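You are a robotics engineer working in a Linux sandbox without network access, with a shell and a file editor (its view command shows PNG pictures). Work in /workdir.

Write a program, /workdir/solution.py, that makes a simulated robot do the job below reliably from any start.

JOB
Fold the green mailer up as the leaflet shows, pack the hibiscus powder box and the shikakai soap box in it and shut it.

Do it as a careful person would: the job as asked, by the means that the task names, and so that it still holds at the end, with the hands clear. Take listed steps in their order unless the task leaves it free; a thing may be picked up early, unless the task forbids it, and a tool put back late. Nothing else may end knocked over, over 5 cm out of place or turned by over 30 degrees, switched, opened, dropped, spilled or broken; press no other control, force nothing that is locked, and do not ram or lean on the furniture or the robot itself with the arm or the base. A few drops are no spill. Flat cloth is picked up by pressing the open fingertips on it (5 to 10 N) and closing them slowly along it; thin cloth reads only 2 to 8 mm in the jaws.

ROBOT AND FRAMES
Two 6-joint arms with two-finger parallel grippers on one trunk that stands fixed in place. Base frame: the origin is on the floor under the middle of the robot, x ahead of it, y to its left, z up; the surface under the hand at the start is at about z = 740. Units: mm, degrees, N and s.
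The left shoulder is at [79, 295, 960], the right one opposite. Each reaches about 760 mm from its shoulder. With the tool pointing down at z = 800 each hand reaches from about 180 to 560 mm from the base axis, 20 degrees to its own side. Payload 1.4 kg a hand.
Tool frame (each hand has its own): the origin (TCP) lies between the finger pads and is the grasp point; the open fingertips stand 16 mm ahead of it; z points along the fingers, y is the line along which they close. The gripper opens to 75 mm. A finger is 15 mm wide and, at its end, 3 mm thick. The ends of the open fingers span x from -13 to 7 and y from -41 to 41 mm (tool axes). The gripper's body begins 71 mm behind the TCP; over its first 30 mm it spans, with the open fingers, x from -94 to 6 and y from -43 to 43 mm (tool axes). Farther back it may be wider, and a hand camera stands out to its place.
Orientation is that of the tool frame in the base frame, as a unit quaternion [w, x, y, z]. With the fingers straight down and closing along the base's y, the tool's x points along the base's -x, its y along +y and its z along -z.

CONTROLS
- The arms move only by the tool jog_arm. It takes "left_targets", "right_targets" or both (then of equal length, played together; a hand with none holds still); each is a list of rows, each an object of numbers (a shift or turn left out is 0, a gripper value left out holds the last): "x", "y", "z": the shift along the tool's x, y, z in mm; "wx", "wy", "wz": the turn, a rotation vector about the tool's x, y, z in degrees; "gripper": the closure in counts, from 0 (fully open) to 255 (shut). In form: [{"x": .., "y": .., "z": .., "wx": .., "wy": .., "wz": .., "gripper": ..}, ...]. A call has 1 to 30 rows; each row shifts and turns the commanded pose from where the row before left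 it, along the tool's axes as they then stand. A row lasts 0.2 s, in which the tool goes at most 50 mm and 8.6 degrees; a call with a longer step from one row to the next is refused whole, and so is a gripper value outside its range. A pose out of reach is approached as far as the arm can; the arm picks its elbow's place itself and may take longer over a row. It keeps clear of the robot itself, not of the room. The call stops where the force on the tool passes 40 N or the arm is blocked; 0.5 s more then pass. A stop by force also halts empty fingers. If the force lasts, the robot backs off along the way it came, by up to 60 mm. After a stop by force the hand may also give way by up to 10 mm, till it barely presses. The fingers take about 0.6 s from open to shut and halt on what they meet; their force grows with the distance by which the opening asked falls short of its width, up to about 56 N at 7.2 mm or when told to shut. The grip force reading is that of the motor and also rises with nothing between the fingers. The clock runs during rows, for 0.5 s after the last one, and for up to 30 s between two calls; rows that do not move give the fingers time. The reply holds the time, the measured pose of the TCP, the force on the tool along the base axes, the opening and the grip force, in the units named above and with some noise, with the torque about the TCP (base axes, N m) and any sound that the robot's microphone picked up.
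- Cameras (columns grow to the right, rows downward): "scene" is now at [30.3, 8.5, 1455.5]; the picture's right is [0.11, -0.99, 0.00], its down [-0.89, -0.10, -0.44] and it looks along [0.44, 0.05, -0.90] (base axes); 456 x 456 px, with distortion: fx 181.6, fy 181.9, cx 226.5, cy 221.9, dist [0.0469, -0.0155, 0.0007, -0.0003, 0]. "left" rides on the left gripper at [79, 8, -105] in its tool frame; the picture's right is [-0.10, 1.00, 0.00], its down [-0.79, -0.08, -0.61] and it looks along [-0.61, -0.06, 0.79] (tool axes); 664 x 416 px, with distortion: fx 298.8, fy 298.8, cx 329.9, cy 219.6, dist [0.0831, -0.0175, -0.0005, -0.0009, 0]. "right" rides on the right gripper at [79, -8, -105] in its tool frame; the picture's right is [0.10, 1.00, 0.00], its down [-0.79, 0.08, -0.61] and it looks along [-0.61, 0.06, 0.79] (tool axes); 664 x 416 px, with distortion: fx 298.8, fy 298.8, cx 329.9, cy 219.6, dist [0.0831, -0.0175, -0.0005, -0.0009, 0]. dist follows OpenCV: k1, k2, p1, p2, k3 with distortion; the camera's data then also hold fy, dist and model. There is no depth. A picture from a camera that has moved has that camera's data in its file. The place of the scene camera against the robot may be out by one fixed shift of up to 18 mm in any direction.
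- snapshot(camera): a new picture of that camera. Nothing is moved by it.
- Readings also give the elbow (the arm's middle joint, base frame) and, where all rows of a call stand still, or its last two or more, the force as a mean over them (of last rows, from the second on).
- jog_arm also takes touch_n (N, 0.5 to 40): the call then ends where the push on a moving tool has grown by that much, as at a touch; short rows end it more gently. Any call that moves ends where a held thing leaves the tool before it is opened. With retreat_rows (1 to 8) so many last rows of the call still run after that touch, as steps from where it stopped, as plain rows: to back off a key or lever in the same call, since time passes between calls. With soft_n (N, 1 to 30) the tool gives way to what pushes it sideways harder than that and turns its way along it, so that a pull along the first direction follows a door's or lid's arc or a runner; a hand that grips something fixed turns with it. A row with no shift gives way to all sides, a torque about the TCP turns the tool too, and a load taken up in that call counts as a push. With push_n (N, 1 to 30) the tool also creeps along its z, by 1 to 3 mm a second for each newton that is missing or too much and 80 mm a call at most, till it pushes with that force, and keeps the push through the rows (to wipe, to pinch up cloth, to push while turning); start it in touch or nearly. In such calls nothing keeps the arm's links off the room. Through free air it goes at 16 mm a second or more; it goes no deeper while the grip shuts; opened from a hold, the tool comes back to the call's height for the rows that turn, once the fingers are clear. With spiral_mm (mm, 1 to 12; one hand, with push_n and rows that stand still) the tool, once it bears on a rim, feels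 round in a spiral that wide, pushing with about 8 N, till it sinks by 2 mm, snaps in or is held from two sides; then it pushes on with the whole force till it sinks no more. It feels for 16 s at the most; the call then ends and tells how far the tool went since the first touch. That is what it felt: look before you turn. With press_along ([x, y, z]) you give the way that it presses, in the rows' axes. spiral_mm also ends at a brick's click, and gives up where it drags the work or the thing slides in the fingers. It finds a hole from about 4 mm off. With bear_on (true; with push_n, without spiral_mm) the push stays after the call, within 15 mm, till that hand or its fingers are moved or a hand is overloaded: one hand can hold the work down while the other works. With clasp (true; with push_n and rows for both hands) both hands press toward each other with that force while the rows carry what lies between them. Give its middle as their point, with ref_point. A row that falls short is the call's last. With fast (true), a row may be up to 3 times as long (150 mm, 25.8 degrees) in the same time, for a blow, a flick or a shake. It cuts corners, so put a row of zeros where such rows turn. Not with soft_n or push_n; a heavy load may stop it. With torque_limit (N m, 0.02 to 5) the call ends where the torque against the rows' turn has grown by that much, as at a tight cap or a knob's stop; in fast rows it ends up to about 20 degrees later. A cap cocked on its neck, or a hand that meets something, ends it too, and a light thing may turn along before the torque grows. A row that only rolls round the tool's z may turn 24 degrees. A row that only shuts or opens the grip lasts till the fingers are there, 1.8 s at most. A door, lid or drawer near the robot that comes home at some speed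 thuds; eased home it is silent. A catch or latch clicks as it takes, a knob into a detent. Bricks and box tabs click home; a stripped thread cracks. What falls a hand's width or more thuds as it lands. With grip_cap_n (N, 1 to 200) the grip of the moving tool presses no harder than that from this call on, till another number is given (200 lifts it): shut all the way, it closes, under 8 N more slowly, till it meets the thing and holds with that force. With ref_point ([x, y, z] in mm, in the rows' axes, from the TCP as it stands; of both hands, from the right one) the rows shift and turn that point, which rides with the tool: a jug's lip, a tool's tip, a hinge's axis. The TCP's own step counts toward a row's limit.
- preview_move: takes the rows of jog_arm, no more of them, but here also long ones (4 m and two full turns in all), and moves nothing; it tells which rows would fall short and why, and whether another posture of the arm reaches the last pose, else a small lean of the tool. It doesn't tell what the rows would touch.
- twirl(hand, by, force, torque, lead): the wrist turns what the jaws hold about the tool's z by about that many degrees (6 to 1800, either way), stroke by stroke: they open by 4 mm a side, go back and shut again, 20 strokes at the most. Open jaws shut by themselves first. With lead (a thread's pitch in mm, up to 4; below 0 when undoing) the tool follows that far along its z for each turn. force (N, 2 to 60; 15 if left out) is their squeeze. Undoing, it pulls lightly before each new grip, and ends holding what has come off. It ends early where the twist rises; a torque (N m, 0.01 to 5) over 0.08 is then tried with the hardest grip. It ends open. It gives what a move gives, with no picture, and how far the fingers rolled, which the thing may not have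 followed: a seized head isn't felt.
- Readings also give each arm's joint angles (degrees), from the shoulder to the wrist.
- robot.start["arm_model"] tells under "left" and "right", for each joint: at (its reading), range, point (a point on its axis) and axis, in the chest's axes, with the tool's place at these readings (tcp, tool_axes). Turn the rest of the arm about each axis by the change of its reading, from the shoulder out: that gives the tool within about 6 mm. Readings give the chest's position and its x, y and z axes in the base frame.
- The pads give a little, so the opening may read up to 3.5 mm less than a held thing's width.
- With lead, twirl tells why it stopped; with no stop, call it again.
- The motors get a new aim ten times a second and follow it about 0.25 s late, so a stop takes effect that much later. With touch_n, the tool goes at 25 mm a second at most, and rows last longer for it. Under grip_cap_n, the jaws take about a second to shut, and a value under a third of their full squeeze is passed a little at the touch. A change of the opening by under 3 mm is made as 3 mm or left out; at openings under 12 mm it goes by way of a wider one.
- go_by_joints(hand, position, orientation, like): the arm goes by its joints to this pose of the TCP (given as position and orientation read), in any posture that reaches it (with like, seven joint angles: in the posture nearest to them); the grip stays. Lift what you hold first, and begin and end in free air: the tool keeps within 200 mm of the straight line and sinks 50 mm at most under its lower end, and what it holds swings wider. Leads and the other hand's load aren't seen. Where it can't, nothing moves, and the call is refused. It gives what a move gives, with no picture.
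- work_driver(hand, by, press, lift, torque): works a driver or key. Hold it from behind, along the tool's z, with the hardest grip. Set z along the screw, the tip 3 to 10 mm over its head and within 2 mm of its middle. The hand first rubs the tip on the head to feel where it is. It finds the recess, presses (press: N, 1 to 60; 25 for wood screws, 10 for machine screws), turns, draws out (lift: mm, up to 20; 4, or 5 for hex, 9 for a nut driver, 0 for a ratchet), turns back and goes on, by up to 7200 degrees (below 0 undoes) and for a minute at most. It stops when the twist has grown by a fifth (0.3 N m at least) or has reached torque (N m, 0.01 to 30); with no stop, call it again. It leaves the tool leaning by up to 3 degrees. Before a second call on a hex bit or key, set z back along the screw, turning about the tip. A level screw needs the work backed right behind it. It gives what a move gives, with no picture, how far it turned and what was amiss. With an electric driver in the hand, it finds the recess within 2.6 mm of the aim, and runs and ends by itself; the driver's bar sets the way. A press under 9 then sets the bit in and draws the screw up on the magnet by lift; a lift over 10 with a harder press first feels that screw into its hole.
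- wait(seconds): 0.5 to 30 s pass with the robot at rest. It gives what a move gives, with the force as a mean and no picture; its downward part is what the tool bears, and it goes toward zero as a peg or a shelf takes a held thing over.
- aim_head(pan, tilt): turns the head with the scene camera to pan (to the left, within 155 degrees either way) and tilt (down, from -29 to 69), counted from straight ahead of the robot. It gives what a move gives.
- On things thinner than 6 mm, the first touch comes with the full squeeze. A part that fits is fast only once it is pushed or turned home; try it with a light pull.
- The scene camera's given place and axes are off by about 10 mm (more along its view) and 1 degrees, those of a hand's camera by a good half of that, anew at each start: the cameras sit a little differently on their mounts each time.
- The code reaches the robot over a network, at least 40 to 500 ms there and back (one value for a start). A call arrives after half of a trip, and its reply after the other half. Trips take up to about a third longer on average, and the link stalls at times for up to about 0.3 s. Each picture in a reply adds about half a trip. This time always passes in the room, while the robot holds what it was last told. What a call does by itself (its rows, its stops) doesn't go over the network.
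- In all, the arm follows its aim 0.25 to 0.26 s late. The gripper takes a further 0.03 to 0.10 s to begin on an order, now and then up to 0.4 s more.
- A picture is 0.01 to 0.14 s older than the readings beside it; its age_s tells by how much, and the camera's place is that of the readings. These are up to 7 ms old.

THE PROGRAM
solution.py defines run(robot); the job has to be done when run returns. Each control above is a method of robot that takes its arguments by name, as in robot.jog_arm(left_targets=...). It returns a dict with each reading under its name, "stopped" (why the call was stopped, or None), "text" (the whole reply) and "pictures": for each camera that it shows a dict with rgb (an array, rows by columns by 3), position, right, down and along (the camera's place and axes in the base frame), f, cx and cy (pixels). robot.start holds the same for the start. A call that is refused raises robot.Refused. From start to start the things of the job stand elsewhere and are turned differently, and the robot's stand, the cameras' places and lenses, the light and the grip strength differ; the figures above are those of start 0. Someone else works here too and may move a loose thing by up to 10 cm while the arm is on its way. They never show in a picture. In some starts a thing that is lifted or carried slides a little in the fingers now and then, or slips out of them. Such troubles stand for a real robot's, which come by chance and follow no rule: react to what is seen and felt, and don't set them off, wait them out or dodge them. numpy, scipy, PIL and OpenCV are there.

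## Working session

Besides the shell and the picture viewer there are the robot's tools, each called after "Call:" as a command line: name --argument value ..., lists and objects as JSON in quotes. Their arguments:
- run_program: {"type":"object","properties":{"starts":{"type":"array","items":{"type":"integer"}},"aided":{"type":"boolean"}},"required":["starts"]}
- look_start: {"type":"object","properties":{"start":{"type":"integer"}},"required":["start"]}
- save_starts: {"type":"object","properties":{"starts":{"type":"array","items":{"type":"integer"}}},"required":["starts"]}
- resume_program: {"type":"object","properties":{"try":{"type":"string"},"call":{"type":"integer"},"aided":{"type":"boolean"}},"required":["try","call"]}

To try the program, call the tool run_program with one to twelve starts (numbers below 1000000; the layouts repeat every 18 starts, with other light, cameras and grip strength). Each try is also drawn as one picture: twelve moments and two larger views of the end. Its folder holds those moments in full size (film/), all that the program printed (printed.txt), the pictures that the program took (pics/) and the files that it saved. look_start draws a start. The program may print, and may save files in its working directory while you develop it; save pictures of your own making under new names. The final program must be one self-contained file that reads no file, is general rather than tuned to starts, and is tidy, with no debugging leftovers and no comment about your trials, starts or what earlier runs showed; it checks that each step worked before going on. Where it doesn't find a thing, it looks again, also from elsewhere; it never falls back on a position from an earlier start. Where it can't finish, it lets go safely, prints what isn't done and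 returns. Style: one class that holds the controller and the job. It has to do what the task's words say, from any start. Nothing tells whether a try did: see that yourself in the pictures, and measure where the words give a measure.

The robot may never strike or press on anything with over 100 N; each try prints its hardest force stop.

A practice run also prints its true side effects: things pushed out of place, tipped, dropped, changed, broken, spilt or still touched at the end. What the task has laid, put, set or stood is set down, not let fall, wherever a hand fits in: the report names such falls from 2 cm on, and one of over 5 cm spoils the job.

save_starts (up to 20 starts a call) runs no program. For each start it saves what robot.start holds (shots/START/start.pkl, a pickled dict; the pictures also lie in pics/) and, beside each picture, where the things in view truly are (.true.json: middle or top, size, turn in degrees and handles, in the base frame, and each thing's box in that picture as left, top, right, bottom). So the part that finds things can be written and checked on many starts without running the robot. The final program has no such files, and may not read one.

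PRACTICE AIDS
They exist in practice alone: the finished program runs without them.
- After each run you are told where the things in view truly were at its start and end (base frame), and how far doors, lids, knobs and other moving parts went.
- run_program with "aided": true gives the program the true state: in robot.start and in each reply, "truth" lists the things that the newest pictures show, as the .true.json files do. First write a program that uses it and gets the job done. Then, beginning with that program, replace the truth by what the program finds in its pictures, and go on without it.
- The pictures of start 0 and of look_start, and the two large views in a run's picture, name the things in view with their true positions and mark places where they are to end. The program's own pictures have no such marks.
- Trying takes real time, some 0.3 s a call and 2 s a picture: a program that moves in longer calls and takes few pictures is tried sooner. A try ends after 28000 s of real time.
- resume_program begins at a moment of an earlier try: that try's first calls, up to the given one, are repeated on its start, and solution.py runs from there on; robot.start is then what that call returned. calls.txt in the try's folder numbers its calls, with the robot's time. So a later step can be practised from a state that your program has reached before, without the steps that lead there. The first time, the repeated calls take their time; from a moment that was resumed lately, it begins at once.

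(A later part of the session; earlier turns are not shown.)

View /workdir/runs/112_start1025/film.png

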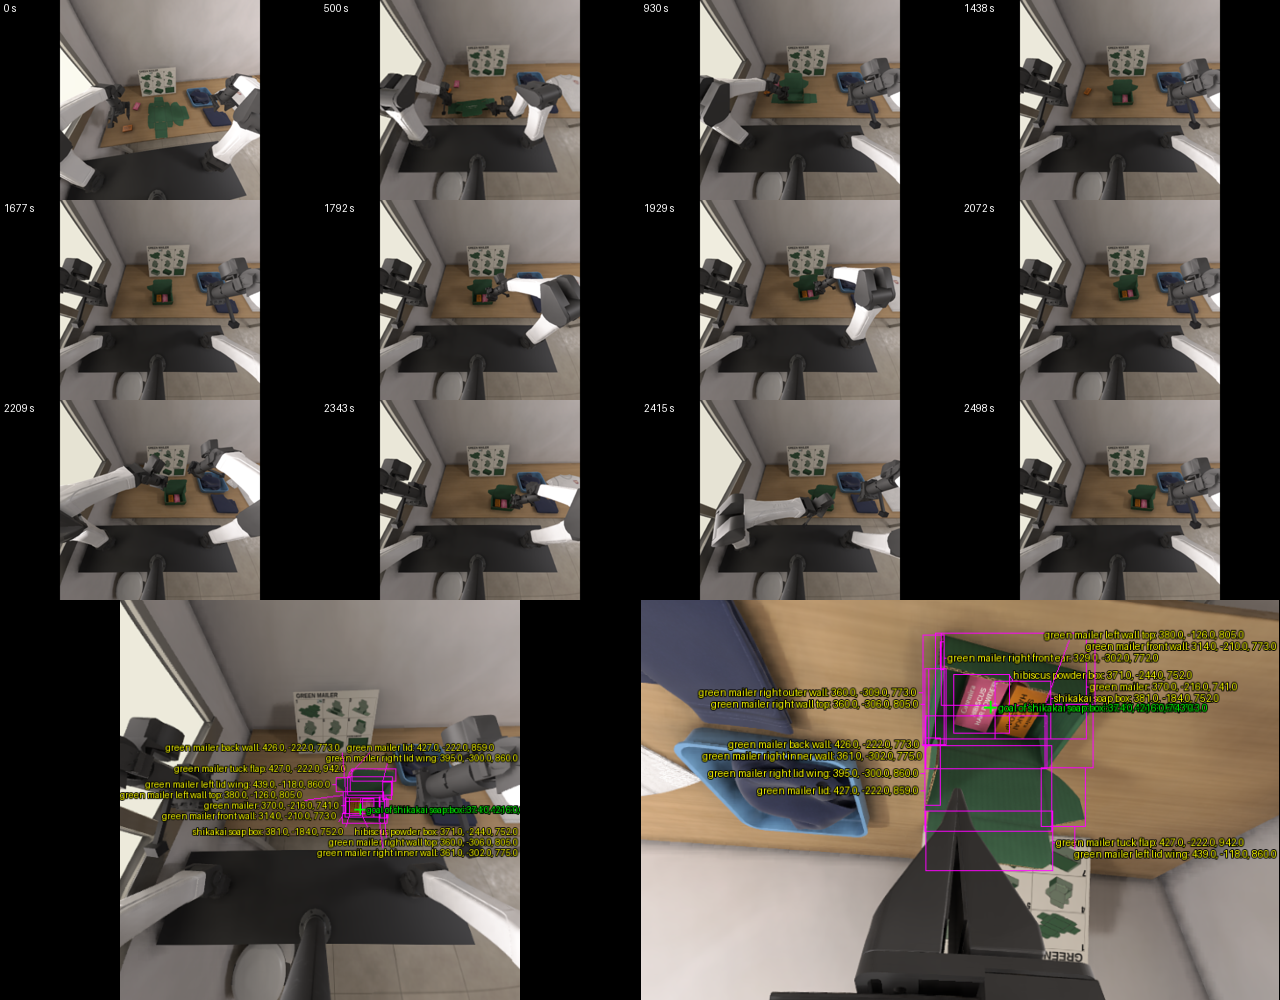

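```bash
cd /workdir; cat src/d_looking.py
```

```text
    # -------------------------------------------------------------------------------- looking

    def view(self, camera):
        picture = self.robot.snapshot(camera=camera)['pictures'][camera]
        arms = [self.balls(hand, self.joints(hand), self.reading[hand + '_opening']) for hand in SIDE]
        if camera == 'scene':
            given = nearest_rotation(np.transpose([picture[key] for key in ('right', 'down', 'along')]))
            axes, place = self.scene_camera or (given, np.array(picture['position'], float))
        else:
            axes, place = camera_pose(camera, self.errors[camera], self.joints(camera))
        view = make_view(picture, axes, place, arms, self.wood[camera] if self.scene_camera else guess_wood(picture))
        self.wood[camera] = view.wood
        return view

    def viewpoints(self, hand, points, heights, opening, screens=None):
        """Free postures from which the hand's camera sees the points; screens are panels that may hide them.

        Gives the postures, the cameras' axes and places, and the share of the points in sight.
        """
        count, middle = 4000, points.mean(0)
        leans = self.random.uniform([-40, -45, 0], [40, 10, 0], (count, 3))
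        tools = from_vector(leans) @ spin(Z, self.random.uniform(-120, 120, count)) @ DOWN
        tcps = self.random.uniform([-260, -260, heights[0]], [160, 260, heights[1]], (count, 3))
        q, margin = readings_for(hand, self.errors[hand], tcps + np.r_[middle[:2], TABLE], tools)
        q = q[margin > 10]
        axes, places = camera_pose(hand, self.errors[hand], q)
        local = (points - places[:, None]) @ axes
        right, down = np.moveaxis(local[..., :2] / np.maximum(local[..., 2:], 1), -1, 0)
        free = (down < -0.2) | (abs(right) > 0.1 + opening / 250 + 0.8 * (down + 0.2))
        free &= (abs(right) < 0.95) & (down > -0.64) & (down < 0.55) & (local[..., 2] > 130)
        if screens:
            free &= np.transpose([first_panel(point, places - point, screens) < 0 for point in points])
        share = np.mean(free, 1)**(3 if screens else 1)
        best = np.argsort(-share)[:250]
        best = best[self.clearance(hand, q[best], opening) > 28]
        self.require(len(best) > 0, 'there is no place to look from')
        return q[best], axes[best], places[best], share[best]

    def close_view(self, hand, points, earlier=(), heights=(90, 300), screens=None):
        """A picture of the points from near by, from another side than the earlier views.

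        The lid and its flaps are not looked at edge on, as a cut edge has the colour of the table. Once the
        lid is down it is looked at from behind, for only then does its free edge stand out against the table.
        """
        q, _, places, share = self.viewpoints(hand, points, heights, 0, screens)
        sight = places - points.mean(0)
        merit = share / np.sqrt(norm(sight)) * np.minimum(1, unit(sight)[:, 2] / 0.7)
        slants = [abs(unit(places - rotation[:, :2] @ PANELS[name].outline.mean(0) - origin) @ rotation[:, 2])
                  for name, (rotation, origin) in placed_frames(self.pose, self.angles).items()
                  if name == 'lid' or name in self.moving and name in carried_by('lid')]
        merit *= np.minimum(1, 0.6 + 2 * np.min(slants, 0))
        if self.angles['lid'] > TUCKED:
            merit *= np.exp(8 * np.minimum(unit(sight) @ spin(Z, self.pose[2])[:, 1], 0.4))
        for view in earlier:
            merit *= np.minimum(1, 0.3 + norm(unit(sight) - unit(view.place - points.mean(0))))
        merit *= 1 - 0.001 * abs(q - self.joints(hand)).max(1)
        self.travel(hand, q[np.argmax(merit)], 0)
        return self.view(hand)

    def card_points(self):
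        return placed(card_samples(self.angles), self.pose)

    def roughly(self, scene, reach=120, turn=40):
        """The mailer's fit as the scene camera shows it."""
        starts = self.pose, search_pose([scene], self.pose, self.angles, reach, turn)
        return max((fit_mailer([scene], [(0.1, 0.01)], start, self.angles, {}, (3, 2, 2)) for start in starts),
                   key=lambda fit: fit.share)

    def mailer_moved(self):
        scene = self.view('scene')
        stayed = fit_mailer([scene], [(0.1, 0.01)], self.pose, self.angles, {}, (2, 2))
        if stayed.share > 0.6:
            return False
        found = self.roughly(scene)
        return pose_gap(found.pose, self.pose) > 15 and found.share > stayed.share + 0.15

    @staticmethod
    def loose_folds(angles):
        """The folds that are not shut in by a standing side."""
        return [name for name in FOLDS if name[:-1] not in ('top', 'inner', 'back ear', 'front ear')
                or angles['outer' + name[-1]] < STANDING]

    def read_folds(self, views, pose):
        """Fits the mailer to the views, trying each fold that is being worked on through its whole range."""
        doubts = [(1, 0.2)] * len(views)

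        def fitted(pose, angles, reaches):
            spreads = {name: 4 for name in self.loose_folds(angles) if angles[name] != 0}
            return fit_mailer(views, doubts, pose, angles, spreads, reaches)

        fit = fitted(pose, self.angles, (9, 5, 3))
        angles = fit.angles
        for side in 'RL':
            if 'outer' + side in self.moving and angles['outer' + side] > 10:
                names = [wall + side for wall in ('outer', 'top', 'inner')]
                angles = scan_folds(fit.views, fit.pose, angles, names, SIDE_SHAPES)
        for name in [name for name in self.loose_folds(angles) if name in self.moving]:
            least = -12 if 'ear' in name or 'wing' in name else 0
            angles = scan_folds(fit.views, fit.pose, angles, [name], np.arange(least, 100, 4.0)[:, None])
        return fitted(fit.pose, angles, (5, 3, 2))

    def look(self, *hands):
        """Measures the mailer's pose and folds with the cameras of free hands."""
        if self.script is not None:
            return
        hands, views = (hands or tuple(SIDE)) * 2, []
        for attempt in range(3):
            for hand in hands[:2]:
                views.append(self.close_view(hand, self.card_points(), views))
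            starts = [self.pose, search_pose(views[-2:], self.pose, self.angles, 40, 16)]
            if pose_gap(*starts) < 6:
                starts.pop()
            fit = max((self.read_folds(views[-3:], start) for start in starts), key=lambda fit: fit.share)
            if fit.share > 0.62 - 0.1 * attempt:
                self.pose, self.angles = fit.pose, fit.angles
                return
            if not self.holding:
                self.rest(*SIDE)
                self.pose = self.roughly(self.view('scene'), 160, 70).pose
        raise Setback('the mailer cannot be made out')

    def on_the_table(self, point):
        return self.room is None or on_map(self.room.support, point) > -30

    def in_mailer(self, point):
        return np.all(abs((point - on_table(self.pose)[1]) @ spin(Z, self.pose[2]))[:2] < [72, 38])

    def spot_boxes(self, scene):
        """Notes where the scene camera shows the boxes that were not yet packed."""
        for name in sorted(set(BOXES) - self.packed):
            found = find_box(scene, name, self.on_the_table)
            if found and len(self.clicked) == 2 and self.in_mailer(on_table(found[0])[1]):
                self.packed.add(name)
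            elif found and found[1] < 5:
                self.boxes[name] = found[0]

    def glance(self):
        """A quick look from above at the mailer and the boxes."""
        scene = self.view('scene')
        self.pose = self.roughly(scene).pose
        self.spot_boxes(scene)

    def locate_box(self, name):
        """Measures a box's pose with a hand's camera, searching for it if it is not where it was."""
        views, screens = [], placed_frames(self.pose, self.angles)
        for attempt, searching in enumerate((False, False, False, True, True, False, False)):
            if attempt or name not in self.boxes:
                self.rest(*SIDE)
                self.spot_boxes(self.view('scene'))
                self.require(name not in self.packed, f'the {name} already lies in the mailer')
            if searching or name not in self.boxes:
                hand, heights = list(SIDE)[attempt % 2], (200, 320)
                points = MAP_POINTS[::12, ::12][self.room.support[::12, ::12] > 0]
                points = points[norm(points - ARM_BASE[hand]) < 750]
            else:
                hand, heights = 'left' if self.boxes[name][1] > 0 else 'right', (70, 240)
                hand = OTHER[hand] if attempt in (2, 6) and abs(self.boxes[name][1]) < 250 else hand
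                points = box_corners(name, self.boxes[name])
                points += 0.3 * (points - points.mean(0)) * [1, 1, 0]
            views.append(self.close_view(hand, points, views, heights, screens))
            found = find_box(views[-1], name, self.on_the_table)
            if found and found[1] < (8 if searching or name not in self.boxes else 2.5):
                self.boxes[name] = found[0]
                if found[1] < 2.5:
                    return
        if name in self.boxes:
            self.slide_aside(6 * np.maximum(300 - norm((POSES - self.boxes[name])[..., :2]), 0))
        raise Setback(f'the {name} cannot be found')

    def survey(self):
        """Searches all that the arms reach for the blank, the boxes and free room, with the arms drawn in."""
        for hand in SIDE:
            chain = forward(hand, np.linspace(self.joints(hand), REST, 16))
            self.play(hand, [(tcp, tool, FULL_OPENING) for tcp, tool in zip(chain.tcp, chain.tool)])
        for pan, tilt in ((0, 60), (-30, 55), (30, 55)):
            self.call('aim_head', pan=pan, tilt=tilt)
            scene = self.view('scene')
            self.pose = POSES.mean((0, 1, 2))
            fit = self.roughly(scene, np.ptp(POSES[..., 1]) / 2, 180)
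            if fit.share > 0.22:
                self.pose = fit.pose
                self.spot_boxes(scene)
                self.room = map_room(scene, [], self.pose, self.boxes.values())
                return scene
        raise Setback('the flat mailer is not in sight')

    def sight_blank(self, hand, count, taken):
        """Pictures of the flat blank and the fingertips from postures that differ much."""
        q, axes, places, share = self.viewpoints(hand, self.card_points(), (55, 130), FULL_OPENING)
        tips = CAMERA_AXES[hand].T @ (FINGER_END * [[1, 1, 1], [1, -1, 1]] - CAMERA_PLACE[hand]).T
        sight = np.swapaxes(axes @ tips, 1, 2)
        behind = places[:, None] + sight * (TABLE - places[:, None, 2:]) / np.minimum(sight[..., 2:], -1)
        card = depth_inside(panel_at((MAP_POINTS - on_table(self.pose)[1]) @ spin(Z, self.pose[2])) >= 0)
        on_card = np.mean(on_map(card, behind) > 35, 1)
        weights, chosen = np.array([2, 2, 1, 1, 1, 0.6]), []
        for i in range(count):
            apart = cdist(q * weights, np.array([REST, *taken, *chosen]) * weights).min(1)
            tips_in_sight = 1 + on_card * (10 if taken else i % 2 * 3)
            chosen.append(q[np.argmax(apart * np.minimum(share, 0.6)**2 * tips_in_sight)])
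        sightings, fingertips = [], []
        for posture in sorted(chosen, key=lambda posture: posture[5]):
            self.travel(hand, posture, FULL_OPENING)
            view = self.view(hand)
            starts = (search_turn(view, self.pose), self.pose), (view, search_pose([view], self.pose, {}, 60, 12))
            fit = max((fit_mailer([seen], [(12, 3)], pose, self.angles, {}, (20, 12, 6, 4, 3, 2))
                       for seen, pose in starts), key=lambda fit: fit.share)
            fingertips += [(hand, view, *tip) for tip in find_fingertips(view, hand)]
            if fit.share > 0.6 and len(fit.edges[0].panel) > 50:
                sightings.append((hand, self.joints(hand), view, fit.edges[0]))
        self.rest(hand)
        return sightings, fingertips

    def calibrate(self):
        """Learns how arms and cameras differ from their readings, with the flat blank as the pattern."""
        sightings, fingertips = [], []
        for _ in range(4):
            scene = self.view('scene')
            before = self.roughly(scene).pose
            for hand in SIDE:
                taken = [q for seen_by, q, _, _ in sightings if seen_by == hand]
                if len(taken) < 6 or sum(tip[0] == hand for tip in fingertips) < 3:
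                    more, tips = self.sight_blank(hand, max(8 - len(taken), 4), taken)
                    sightings, fingertips = sightings + more, fingertips + tips
            scene = self.view('scene')
            after = self.roughly(scene).pose
            if pose_gap(after, before) > 6:
                self.pose, sightings = after, []
                continue
            for _ in range(2):
                pose, errors, misfits = solve_arm_errors(self.errors, self.pose, sightings, fingertips)
                sightings = [sighting for sighting, misfit in zip(sightings, misfits) if misfit < 1.5]
                if len(sightings) == len(misfits):
                    break
            if all(sum(s[0] == hand for s in sightings) >= 6 and sum(t[0] == hand for t in fingertips) >= 3
                   for hand in SIDE):
                self.pose, self.errors = pose, errors
                self.align_scene(scene, after, sightings)
                return
        raise Setback('the cameras could not be calibrated')

    def align_scene(self, scene, apparent, sightings):
        """Corrects the scene camera so that it agrees with the hands, and maps the room again."""
        for doubt in ((0.1, 0.01), (10, 0.7)):
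            fit = fit_mailer([scene], [doubt], apparent, self.angles, {}, (3, 2, 2))
            turn, apparent = spin(Z, self.pose[2] - fit.pose[2]), self.pose
            place = turn @ (fit.views[0].place - on_table(fit.pose)[1]) + on_table(self.pose)[1]
            scene = scene._replace(axes=turn @ fit.views[0].axes, place=place)
        self.scene_camera = scene.axes, scene.place
        self.spot_boxes(scene)
        views = [view._replace(**dict(zip(('axes', 'place'), camera_pose(hand, self.errors[hand], q))))
                 for hand, q, view, _ in sightings]
        self.room = map_room(scene, views, self.pose, self.boxes.values())
```

```bash
cd /workdir; cat src/f_folding.py src/g_run.py
```

```text
    # -------------------------------------------------------------------------------- folding

    def pry(self, name, hinge, out, length, tool, tilts, dwell):
        """Lifts a flat panel a little, so that a finger fits under it.

        One fingertip holds the card down just past the hinge, the other catches the panel's edge, and
        the hand tips over the first, till the panel stands at the last of the tilts.
        """
        hand, axis, outer = self.worker, np.cross(out, Z), np.sign(tool[:, 1] @ out)
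        hinge, wide = np.r_[hinge, CARD], length + 9

        def on(place, width, tilt=-2.5, force=0 * Z, share=0.33, **more):
            """The inner fingertip at a place; the outer one bears a share of the force."""
            return Way(place, spin(axis, tilt) @ tool, force, low_corner(tool, -outer * width / 2),
                       torque=np.cross(share * width * out, force), **more)

        self.approach(hand, on(hinge + 50 * Z, wide, opening=wide))
        for shift in (0, -5, 5):
            place = hinge + shift * out
            self.move(hand, on(place + 9 * Z, wide, opening=wide), cap=200)
            self.settle(hand)
            self.move(hand, on(place - 4 * Z, wide), on(place, wide, force=-19 * Z), step=6)
            self.move(hand, *[on(place, length - 3, force=-19 * Z - out, opening=length - 5)] * 5, cap=22)
            self.grip(hand, length - 14, rows=4, cap=10)
            width = self.opening(hand, length - 3)
            if length - 12 < width < length + 1:
                break
            self.move(hand, on(place, width), on(place + 16 * Z, width), step=8)
        else:
            raise Setback('the edge of the card could not be caught')
        pivot = hinge + out * (length + 1.5 - width)
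        for tilt in np.array(tilts) - np.clip(self.fold(name), 0, 10):
            self.move(hand, on(pivot, width, tilt - 2.5, -17 * Z, 0, opening=length - 20, folds={name: tilt}), turn=2)
            if self.reading[hand + '_gripper_force'] < 2.5 and self.script is None:
                break
        else:
            self.dwell(dwell)
        self.grip(hand, FULL_OPENING, rows=2)
        tipped = spin(axis, tilt - 2.5)
        self.move(hand, on(pivot + tipped @ (8 * Z + 3 * out), width, tilt - 2.5, folds={name: 10}),
                  on(pivot + tipped @ (25 * Z + 8 * out) + 20 * Z, width, tilt - 2.5))
        self.look(hand)

    def take_edge(self, name, hinge, out, length, tool, rise):
        """Pinches a panel that has risen by some degrees, with a tool that would stand upright at 90.

        A low one is first scooped up to 25 degrees; once under its edge the finger leaves the table,
        where it would dig in. Gives the panel's angle and the pinch's distance from the hinge.
        """
        hand, axis, hinge = self.worker, np.cross(out, Z), np.r_[hinge, CARD / 2]
        angle, depth = max(rise, 25), min(23, (length * cos_sin(rise)[1] - CARD) / cos_sin(25)[1])
        raised, tool = spin(axis, angle), spin(axis, angle - 90) @ tool
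        point = low_corner(tool, -15 * np.sign(tool[:, 1] @ raised[:, 2]))
        if rise < 20:
            edge = hinge + out * length * cos_sin(rise)[0]
            self.approach(hand, Way(edge + 8 * out + 50 * Z, tool, point=point, opening=30),
                          Way(edge + 8 * out + 6 * Z, tool, point=point))
            self.move(hand, Way(edge + 8 * out, tool, -1.5 * Z, point), Way(edge - 5 * out, tool, -Z - out, point),
                      *[Way(edge - out * inward + 3 * Z, tool, -out, point) for inward in (6, 7, depth + 2)], step=6)
        else:
            clear = hinge + spin(axis, rise) @ (out * (length + 12) - 11 * Z)
            self.approach(hand, Way(clear + 25 * (out + Z), tool, point=point, opening=30),
                          Way(clear, tool, point=point))
        inside = hinge + raised @ out * (length - depth)
        self.move(hand, Way(inside - raised @ Z * CARD / 2, tool, point=point, folds={name: angle}), step=6)
        self.pinch(hand, Way(inside, tool, point=point * [1, 0, 1]))
        return angle, length - depth

    def raise_front(self):
        """Folds the front wall well past upright, so that it springs back to stand."""
        hand, hinge, tool = self.worker, np.array([22, -56.5, CARD / 2]), leaning(30)
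        if self.fold('front') < 6:
            self.look(hand)
            self.pry('front', hinge[:2], -Y, 63, DOWN, (15, 27), 30)
            self.require(self.fold('front') > 6, 'the front wall did not lift')
        start, radius = self.take_edge('front', hinge[:2], -Y, 63, tool, self.fold('front'))

        def turned_to(angle, effort=0.0, opening=None, radius=radius + 3):
            place = hinge - spin(-X, angle) @ Y * radius
            force = -np.interp(angle, [100, 110], [6, 8]) * effort * Z
            return Way(place, spin(-X, angle - 90) @ tool, force, opening=opening, folds={'front': angle},
                       torque=np.cross(hinge - place, force) - 260 * effort * X)

        for angles in np.array_split(np.linspace(start + 7, 147, 13), 3):
            self.move(hand, *[turned_to(angle, 1) for angle in angles], turn=4)
        self.check_card(hand)
        self.dwell(30)
        self.move(hand, *[turned_to(86 + 61 * share, share) for share in (0.75, 0.5, 0.25, 0)])
        self.move(hand, turned_to(86, opening=30), turned_to(86), turned_to(86), turned_to(86, radius=115))

    def lift_wing(self):
        self.look(self.worker)
        self.pry('wingR', (82, 186), X, 54, leaning(30, 90), (15, 25, 31), 5)

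    def raise_back(self, second_hold):
        """Swings the lid, and with it the back wall, up by a wing while the helper holds the blank down."""
        hand, helper, out = self.worker, self.helper, np.array(cos_sin(-25))
        at, flat = np.array([136, 178]) - 16 * out, self.fold('back') < 30

        def scooping(depth, angle, off, opening=None):
            return astride('wingR', {'wingR': angle}, at + (16 - depth) * out, -25, 27 - angle, off, opening=opening)

        def swung(back, wing, azimuth, force=0, opening=None, away=0):
            way = astride('wingR', {'back': back, 'wingR': wing}, at + away * np.array(cos_sin(azimuth)), azimuth,
                          force=-force * Z, point=TIP / 2, opening=opening)
            lagging = astride('wingR', {'back': min(back, 78 + 0.4 * back), 'wingR': wing}, at, azimuth)
            return way._replace(tool=lagging.tool)

        if flat:
            self.hold_down((-20, 20), spin(X, 20) @ leaning(10))
            self.look(hand)
            rise = max(self.fold('wingR'), 6)
            near = scooping(-10, rise, 6, 22)
            self.approach(hand, near._replace(place=near.place + 50 * Z), near)
            self.move(hand, scooping(9, rise, 7), step=6)
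            self.move(hand, scooping(11, 27, 9), scooping(24, 27, 8), step=8)
            self.pinch(hand, scooping(24, 27, 0), cap=10)
            self.move(hand, swung(15, 27, -22), swung(30, 25, -10), swung(45, 22, 3), swung(60, 18, 15),
                      swung(75, 12, 25), swung(90, 5, 28, 1), swung(92, 5, 28, 5), step=14, turn=6)
            self.check_card(hand)
            self.lift_off(helper, 30)
            self.hold_down((-200, 20), second_hold)
        else:
            self.hold_down((-200, 20), second_hold)
            folds = self.fold('back'), self.fold('wingR'), 28
            self.approach(hand, swung(*folds, opening=40, away=70), swung(*folds, away=45))
            self.move(hand, swung(*folds), step=10)
            self.pinch(hand, swung(*folds), cap=10)
        self.move(hand, swung(105, 0, 28, 4), swung(120, -5, 26, 4), swung(135, -10, 24, 4), swung(145, -10, 22, 4),
                  swung(158, -10, 22, 5), step=10, turn=6)
        self.check_card(hand)
        self.dwell(90)
        self.move(hand, swung(145, -10, 22, 3), swung(120, -5, 26, 2), swung(100, 0, 28), swung(86, 0, 28), step=14)
        self.move(hand, *[swung(84, 0, 28, opening=40)] * 2, swung(84, 0, 28, away=60), cap=200)
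        self.lift_off(helper, 70)

    def swings(self, flip):
        """The variants of raising the back wall by the wing of one side."""
        holds = leaning(35), spin(X, 10) @ DOWN @ spin(Z, -90), spin(X, 40) @ DOWN @ spin(Z, -90)
        return [sided(partial(self.raise_back, hold), flip) for hold in holds]

    def swing_cost(self, flip):
        scripts = (self.rehearse(variant, {**self.angles, 'front': 87})[0] for variant in self.swings(flip))
        return min(self.discomfort(script, POSES).min() for script in scripts)

    def hold_down(self, at, tool):
        place = np.r_[at, CARD]
        self.approach(self.helper, Way(place + 65 * Z, tool, opening=0), Way(place + 11 * Z, tool))
        self.move(self.helper, Way(place - 8 * Z, tool), Way(place, tool, -14 * Z), step=8)
        self.holding.add(self.helper)

    def hold_front(self, force):
        """The helper pins the mailer to the table by its front wall, leaning out of the worker's way."""
        self.take_front(self.helper, -42, leaning(42))
        pressing = partial(self.front_grip, -42, leaning(42), self.reached(self.helper)[2])
        self.move(self.helper, pressing(force=force / 2), pressing(force=force), step=5)
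        self.look(self.worker)

    def push_ear(self, wall):
        """Pushes an ear far in from behind with the shut fingers, so that it springs back square."""
        hand, name, back = self.worker, wall + ' earR', wall == 'back'

        def behind(angle, off=7, push=0.0, down=0.0, up=0, wall_angle=None):
            late = np.clip((angle - 50) / 65, 0, 1)
            folds = {wall: wall_angle or (86 - 6 * late if back else 89), name: angle}
            if back:
                at, tool = (131.9, 85 - 1.5 * late), along_side(33 + 30 * late, 23 + 21 * late)
            else:
                at, tool = (126.9, -96.5), along_side(33, 18 - 8 * late)
            return Way(on_card(name, folds, *at, -off) + up * np.array([0.5, 0, 1.2]), tool,
                       push * panel_frames(folds)[name][0][:, 2] - back * down * Z, opening=0, folds={name: angle})

        first = behind(min(self.fold(name), 0), 22, wall_angle=self.fold(wall))._replace(folds={})
        self.approach(hand, first._replace(place=first.place + [22, 0, 54]), first)
        self.move(hand, behind(0), behind(15, push=1.5), behind(30, push=1.5), step=8)
        self.move(hand, *[behind(angle, push=1.5, down=angle / 120) for angle in (45, 60, 75, 90)], step=8, turn=4)
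        self.move(hand, *[behind(angle, 5, 1.5, 1) for angle in (105, 120, 135, 150)], step=6, turn=4)
        self.dwell(20)
        self.move(hand, behind(130, push=1, down=1), behind(110, push=0.6, down=1), behind(90, push=0.3), behind(78),
                  behind(75, 16), behind(75, 16, up=50), step=12)
        self.expect({name: 88, 'back': min(self.fold('back'), 72)})

    def fold_ears(self):
        self.hold_front(15)
        for wall in ('back', 'front'):
            if self.fold(wall + ' earR') < EAR_IN:
                self.push_ear(wall)
        self.let_go(self.helper)

    def nudge_back(self):
        """Pushes the lid forward by a wing and lets it come back slowly.

        The back wall then stays upright; if it leans, its ear stands too high for the side to roll over it.
        """
        def behind(angle, off=10, x=122, up=0):
            return Way(on_card('back', {'back': angle}, x, 175, -off) + up * Z, along_side(30, 35), opening=0)

        hand, start = self.worker, self.fold('back')
        self.fly(hand, behind(start, 32, 168, 20))
        self.move(hand, behind(start, 32))
        self.settle(hand, 4, 2)
        self.move(hand, behind(start), behind(87), behind(96), step=6)
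        self.move(hand, behind(88), behind(81), behind(75), step=4)
        self.move(hand, behind(75, 22), behind(75, 22, 168, 20))
        self.expect({'back': 84})

    def crease_side(self):
        """Takes a side by its free edge and folds its outer wall, which then stays half way up."""
        hand, rise = self.worker, self.fold('outerR') + self.fold('topR') + self.fold('innerR')
        _, radius = self.take_edge('innerR', (163.1, -5), X, 62.2, along_side(90, 30), max(rise, 7))

        def bent(angles, force=0.0, opening=None, radius=radius):
            tool, folds = along_side(sum(angles), 30), side_angles(*angles)
            return Way(on_card('innerR', folds, 163.1 + radius, -5), tool, force * spin(-Y, sum(angles)) @ Z,
                       low_corner(tool), opening, folds=folds)

        most, rest = np.array([82, 4, 18]), np.array([40, 0, 5])
        self.move(hand, *[bent((outer, 5, 20), 1.5) for outer in (12, 30, 50, 70)], bent(most, 1.5), turn=4, step=12)
        self.check_card(hand)
        self.dwell(5)
        self.move(hand, *[bent(rest + (most - rest) * share, share) for share in (0.75, 0.5, 0.25, 0)], step=15)
        self.move(hand, bent(rest, opening=30), bent(rest), bent(rest), bent(rest, radius=78), step=10)

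    def roll_side(self):
        """Pushes a side up and rolls it over the ears with one finger, till the jaws straddle the wall.

        A side that is already bent far over is pushed up by its outer wall instead.
        """
        hand, start = self.worker, (self.fold('outerR'), self.fold('topR'), self.fold('innerR'))

        def pushing(angles, tilt, opening, force=(0, 0), radius=40, off=0, panel='innerR'):
            tool, folds, finger = along_side(tilt, 28), side_angles(*angles), -1 if panel == 'innerR' else 1
            point = low_corner(tool, finger * np.sign(tool[0, 1]) * (opening / 2 + 1))
            return Way(on_card(panel, folds, PANELS[panel].hinge[0] + radius, 3, -CARD / 2 - off), tool,
                       np.array([force[0], 0, force[1]]), point, opening, folds=folds)

        def raising(outer, tilt, force=0, off=0):
            return pushing((outer, *start[1:]), tilt, 55, (-force, 0), 48, off, 'outerR')

        def tucking(top, inner):
            reach = 95.5 - on_card('innerR', side_angles(90, top, inner), 207.1, 0, -CARD / 2)[0]
            return pushing((90, top, inner), 90, reach, (0, -3), 44)

        if start[1] + start[2] < 60:
            near = pushing(start, 28, 20, off=22)
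            ways = [pushing(start, 28, 20), pushing(((start[0] + 90) / 2, 5, 18), 45, 40, (-1, 0)),
                    pushing((90, 10, 22), 60, 60, (-2, -1)), pushing((90, 35, 35), 75, 75, (-2, -3)),
                    pushing((90, 55, 45), 88, 75, (-1, -4))]
        else:
            near = raising(start[0], 33, off=18)
            ways = [raising(start[0], 33), raising((start[0] + 90) / 2, 42, 2), raising(90, 52, 4), raising(90, 80, 3)]
        self.approach(hand, near._replace(place=near.place + [25, 0, 40]), near)
        self.move(hand, *ways, step=9, turn=5)
        self.move(hand, *[tucking(*angles) for angles in ((65, 55), (72, 65), (78, 75)) for _ in range(3)], step=5)
        self.require(self.reached(hand)[2] < 48, 'the side did not roll over the ears')

    def on_wall(self, opening, height=26, force=0):
< truncated lines 259-276 >
...            break
                self.move(hand, *[on_wall(self.opening(hand, 8.7) + 5, height) for height in (26, 26, 34)], step=4)
            self.require(6 < self.opening(hand, 8.7) < 12, 'the side wall is not in the jaws')
            self.move(hand, *[on_wall(0)] * 6, cap=squeeze)
            start = self.reached(hand)[2]
            for force in (12, 18, 22, 25, 28, 31):
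                self.move(hand, *[on_wall(None, start, force)] * 2, step=3)
                if self.reached(hand)[2] < 21 or (self.clicks >= 2 and force >= 22):
                    break
            self.move(hand, *[on_wall(None, self.reached(hand)[2] + 4)] * 2, step=6)
            if stroke and self.clicks >= 2:
                break
        self.move(hand, *[self.goal[hand]._replace(opening=26)] * 3, on_wall(26, 110), cap=200)

    def fold_side(self):
        def rise():
            return self.fold('outerR') + self.fold('topR') + self.fold('innerR')

        self.hold_front(18)
        if self.fold('outerR') > STANDING:
            self.clicks = 2
            self.approach(self.worker, self.on_wall(26, 110), self.on_wall(26, 80))
            self.move(self.worker, self.on_wall(26), step=12)
        else:
            if self.fold('outerR') < 20:
                for _ in range(2):
                    if rise() < 4:
                        self.pry('innerR', (163.1, 0), X, 62.2, leaning(26, 90), (15, 25, 33), 3)
                self.require(4 < rise() < 60, 'the side did not lift')
                self.crease_side()
            for _ in range(3):
                if not self.locked('L' if self.flip > 0 else 'R'):
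                    self.nudge_back()
                self.look(self.worker)
                if self.fold('back') > 82:
                    break
            self.require(self.fold('outerR') > 20, 'the side did not stay up')
            self.require(self.fold('back') > 81 - len(self.failed_at), 'the back wall leans')
            self.clicks, self.loose_grip = 0, True
            self.roll_side()
        self.seat_side()
        self.loose_grip = False
        if self.clicks >= 2:
            self.clicked.add('R' if self.flip > 0 else 'L')
        self.expect({'back': 89, 'back earR': 90, 'front earR': 90})
        self.let_go(self.helper)

    def locked(self, side):
        """A side that is not held by its tabs springs half way down again."""
        return side in self.clicked and self.angles['outer' + side] > STANDING

    def is_packed(self, name):
        return name in self.packed

    def pack(self, name, slot):
        """Brings a box in under the standing lid and slides it to the back, out of the tuck flap's way."""
        hand = self.worker

        def at(height, y=3):
            return Way(np.array([slot, y, CARD + height]), leaning(PACKING_LEAN, 90), point=PAD_CENTRE)

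        def deliver():
            self.approach(hand, at(130, y=-70), at(105, y=-15), at(90, y=-4))
            self.set_down(hand, name, at, at(10, y=11)._replace(force=Y))
            self.move(hand, at(90, y=-4), at(130, y=-70), step=15)

        if self.script is not None:
            return deliver()
        for _ in range(3):
            self.locate_box(name)
            self.rest(self.helper)
            grips = self.box_grips(name, [hand], [PACKING_LEAN])
            if grips:
                self.transfer(name, grips[0], deliver)
                return self.spot_boxes(self.view('scene'))
            self.park(name, NOWHERE, [hand])
        raise Setback(f'the {name} cannot be gripped')

    def crease_flap(self, name, at, azimuth, most, effort):
        """Pinches a flap of the standing lid and bends it, so that it stays about half way in.

        effort gives the force and the torque for a place of the fingers.
        """
        hand, start, rest = self.worker, self.fold(name), 0.56 * most
        lid = {'back': self.fold('back'), 'lid': self.fold('lid')}

        def bent(angle, share=0.0, away=0, opening=None):
            way = astride(name, {**lid, name: angle}, at + away * np.array(cos_sin(azimuth)), azimuth, opening=opening)
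            force, torque = effort(way.place)
            return way._replace(force=share * force, torque=share * torque)

        self.approach(hand, bent(start, away=62, opening=36), bent(start, away=33))
        self.move(hand, bent(start), step=10)
        self.pinch(hand, bent(start))
        self.move(hand, bent(start + 15, 0.8), *[bent(angle, 1) for angle in np.linspace(start + 25, most, 8)], turn=4)
        self.check_card(hand)
        self.dwell(4)
        self.move(hand, bent((most + rest) / 2, 0.5), bent(rest), bent(rest, opening=36), bent(rest), bent(rest),
                  bent(rest, away=48), turn=5)
        self.look(hand)
        self.require(self.fold(name) > 25, 'a flap did not stay bent')

    def squeeze_flap(self, name, hinge, inward, edge, lean, torque, lever, give=0):
        """Folds a half bent flap over with one finger while the other stands behind the lid.

        The finger works at a lever from the hinge; give is how far the lid leans along meanwhile.
        Stops at 138 degrees and gives the function that makes the ways for further angles.
        """
        hand, start = self.worker, self.fold(name)
        first = min(start, 85)
        rotation, origin = panel_frames(self.mirrored(self.angles))['lid']
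        cos_lean, sin_lean = cos_sin(lean)
        tool = rotation @ pointing(inward * cos_lean - edge * sin_lean,
                                   (edge * cos_lean + inward * sin_lean) * (1 if name == 'tuck' else -1))

        def squeezed(angle, effort=0.0, gap=1, radius=lever, away=0, opening=None):
            c, s = cos_sin(angle)
            height = radius * s - CARD / 2 * c + give * np.interp(angle, [first, 90, 102, 138], [0, 1, 0.9, 0])
            depth = -radius * c - CARD / 2 * s - 6 * sin_lean - away
            opening = opening or height + CARD / 2 + gap
            return Way(rotation @ (hinge + inward * depth + Z * (height - opening / 2)) + origin, tool,
                       rotation @ (inward * s + Z * max(c, 0)) * effort * torque / radius, opening=opening,
                       folds={name: angle})

        self.approach(hand, squeezed(first, gap=10, away=45), squeezed(first, gap=10, away=16))
        self.move(hand, *[squeezed(angle, np.interp(angle, [start, start + 35], [0.1, 0.9]), 10)
                          for angle in np.linspace(first, 90, 5)], step=5)
        self.move(hand, squeezed(102, 1, 8), squeezed(114, 1, 5), squeezed(126, 1), step=4, cap=20)
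        self.move(hand, *[squeezed(138, 1)] * 3, step=4)
        return squeezed

    def fold_wing(self):
        hand = self.worker
        self.hold_front(15)
        if self.fold('wingR') < 35:
            self.crease_flap('wingR', np.array([114, 182]), 35, 102, lambda place: (0 * Z, -190 * Z))
        squeezed = self.squeeze_flap('wingR', np.array([82, 183, 0]), -X, Y, 25, 200, 39)
        self.move(hand, *[squeezed(150, 1, radius=42)] * 2, *[squeezed(153, 1, radius=40)] * 4, step=4)
        self.dwell(25)
        self.move(hand, *[way for way in (squeezed(150, 0.8, radius=42), squeezed(135, 0.6), squeezed(125, 0.4, 4),
                                          squeezed(116, 0.3, opening=50)) for _ in range(2)], step=6, cap=200)
        self.move(hand, *[squeezed(116, 0.3, opening=opening) for opening in (56, 62, 68)])
        self.move(hand, squeezed(100, opening=68), squeezed(80, opening=68), step=2)
        self.move(hand, squeezed(80, away=45, opening=68))
        self.expect({'wingR': 92})
        self.let_go(self.helper)

    def on_lid(self, angle, off=1.5, force=0):
        return Way(LID_HINGE + spin(X, angle) @ [-45, off, 75], spin(Y, -35) @ spin(X, 10) @ DOWN, -force * Z,
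                   opening=0, folds={'lid': angle})

    def lower_lid(self):
        """Lowers the lid with the tuck flap squeezed under it, and lets the flap spring against the front wall.

        The flap is not folded flat, for it is its spring that keeps the lid down, and the finger stays
        short of its edge, which would catch on the pad like a barb. The helper lets go before the
        squeeze, as the flap would come down on its gripper, and is left on the lid.
        """
        hand, helper, push = self.worker, self.helper, 1.2 * Y - 3 * Z
        if self.fold('tuck') < 30:
            self.hold_front(15)
            self.crease_flap('tuck', np.array([57, 264.7]), 45, 76,
                             lambda place: (push, 215 * X + np.cross(([0, 57, 174] - place) * (Y + Z), push)))
            self.let_go(helper)
            self.rest(helper)
            self.look(hand)
        upright, give = self.fold('lid') < 16, np.interp(self.fold('tuck'), [50, 80], [12, 0])
        held = self.squeeze_flap('tuck', np.array([20, 229.3, 0]), -Y, X, 40, 215 * upright, 44, give)(138)
        self.require((held.place - self.reached(hand)) @ held.tool[:, 2] < 15, 'the tuck flap did not fold')
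        start = self.fold('lid')
        outward = spin(X, start) @ Z
        excess = np.clip((held.place - self.reached(hand)) @ outward + 4, 0, 12)
        held = held._replace(place=held.place + upright * excess * outward)

        def lowered(angle, effort=0.0, opening=None, away=0, up=0, tuck=130):
            tool = spin(X, angle - start) @ held.tool
            place = LID_HINGE + spin(X, angle - start) @ (held.place - LID_HINGE + up * Y) - away * tool[:, 2]
            force = spin(X, angle) @ [0, -np.interp(angle, [0, 25], [1, 2.8]), -np.interp(angle, [0, 45], [5, 1.5])]
            return Way(place, tool, effort * force, opening=opening, folds={'lid': angle, 'tuck': tuck})

        self.loose_grip = True
        self.move(hand, lowered(start, 0.7 * upright), step=4)
        self.holding.add(hand)
        for angle in np.linspace(start, TUCKED, 11)[1:]:
            self.move(hand, lowered(angle, min(1, (angle - start) / (0.7 * abs(start) + 1))), turn=3)
        self.approach(helper, self.on_lid(TUCKED, 60), self.on_lid(TUCKED, 14))
        self.move(helper, self.on_lid(TUCKED, 0, 3), step=4)
        self.move(hand, *[lowered(TUCKED, 0, held.opening + 8, 0, 4)] * 2, lowered(TUCKED, 0, None, 25, 4, 110),
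                  lowered(TUCKED, 0, None, 50, 4, 103), lowered(TUCKED, 0, None, 55, 35, 103), step=6)
        self.loose_grip = False

    def shut(self):
        """Gets the tuck flap in behind the front wall, then presses the lid home.

        The finger presses and rises where it has come to lie, since a pull along the lid would free the flap.
        """
        def in_place(rise, force=0):
            return on_lid(91, 0, force)._replace(place=self.reached(helper) + rise * Z)

        helper, on_lid, start = self.helper, self.on_lid, self.fold('lid')
        if start < TUCKED:
            self.lower_lid()
        else:
            self.approach(helper, on_lid(start, 60), on_lid(start, 14))
        self.move(helper, *[on_lid(angle, 0, force) for angle, force in ((75, 4), (83, 5)) if angle > start],
                  on_lid(90, 0, 6), step=4)
        self.move(helper, *[in_place(-3, 12)] * 2, step=4)
        self.holding.add(helper)
        self.rest(self.worker)
        self.dwell(30)
        self.move(helper, in_place(0, 3), in_place(4), in_place(14), step=2)
        self.lift_off(helper, 60)
        self.expect({'lid': 91, 'tuck': 89})

    # ------------------------------------------------------------------------------- the job

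    def stages(self, swing_flip):
        def folded(least, *names):
            return lambda: all(self.angles[name] >= least for name in names)

        def ears(side):
            return 'back ear' + side, 'front ear' + side

        sides, walls = (('right', 'R', 1), ('left', 'L', -1)), ('front', 'back', 'lid')
        wing = 'wingR' if swing_flip > 0 else 'wingL'
        return [
            Stage('the front wall is not up', folded(74, 'front'), ('front', 'front earR', 'front earL'),
                  [Variant(flip, hand, self.raise_front) for flip, hand in product((1, -1), SIDE)]),
            Stage('the lid is not lifted', folded(6, wing), (wing,),
                  [Variant(swing_flip, hand, self.lift_wing) for hand in SIDE]),
            Stage('the back wall is not up', folded(74, 'back'), (*walls, *ears('R'), *ears('L'), 'wingR', 'wingL'),
                  self.swings(swing_flip)),
            *[Stage(f'the {word} ears are not in', folded(EAR_IN, *ears(side)), (*walls, *ears('R'), *ears('L')),
                    [sided(self.fold_ears, flip)]) for word, side, flip in sides],
            *[Stage(f'the {word} side is not locked', partial(self.locked, side),
                    (*walls, *ears(side), 'outer' + side, 'top' + side, 'inner' + side),
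                    [sided(self.fold_side, flip)]) for word, side, flip in sides],
            *[Stage(f'the {name} is not packed', partial(self.is_packed, name), ('lid',),
                    [Variant(1, hand, partial(self.pack, name, slot), name) for hand in SIDE])
              for name, slot in zip(BOXES, (30, -32))],
            *[Stage(f'the {word} wing is not in', folded(83, 'wing' + side), ('lid', 'wing' + side),
                    [sided(self.fold_wing, flip)]) for word, side, flip in sides],
            Stage('the lid is not shut', folded(86, 'lid'), ('lid', 'tuck'),
                  [sided(self.shut, flip) for flip in (1, -1)])]

    def attempt(self, stage):
        """Tries a stage till a look shows it done."""
        trouble, self.moving, self.failed_at = 'it did not hold', stage.folds, []
        for attempt in range(ATTEMPTS + 1):
            try:
                if attempt:
                    self.look()
                if stage.done():
                    return
                if attempt:
                    self.failed_at.append(self.pose)
                if attempt < ATTEMPTS:
                    self.flip, self.worker, action, _ = self.prepare(stage)
                    self.rest(*SIDE)
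                    action()
            except Setback as setback:
                trouble = str(setback)
                self.recover()
        raise Setback(trouble)

    def begin(self):
        """Gets to know the place, and gives the stages as they suit it."""
        self.survey()
        self.calibrate()
        stages = self.stages(min((1, -1), key=self.swing_cost))
        self.foresee(stages)
        return stages

    def do(self):
        """Goes through the stages; whatever stops it, the hands let go and what is left is told."""
        left = self.stages(1)
        try:
            left = self.begin()
            while left:
                self.later_zones.pop(left[0].title, None)
                self.attempt(left[0])
                left.pop(0)
        except Exception as trouble:
            print(f'Not finished ({trouble}):', '; '.join(stage.title for stage in left))
        if self.room is not None:
            self.recover()


def run(robot):
    MailerJob(robot).do()
```

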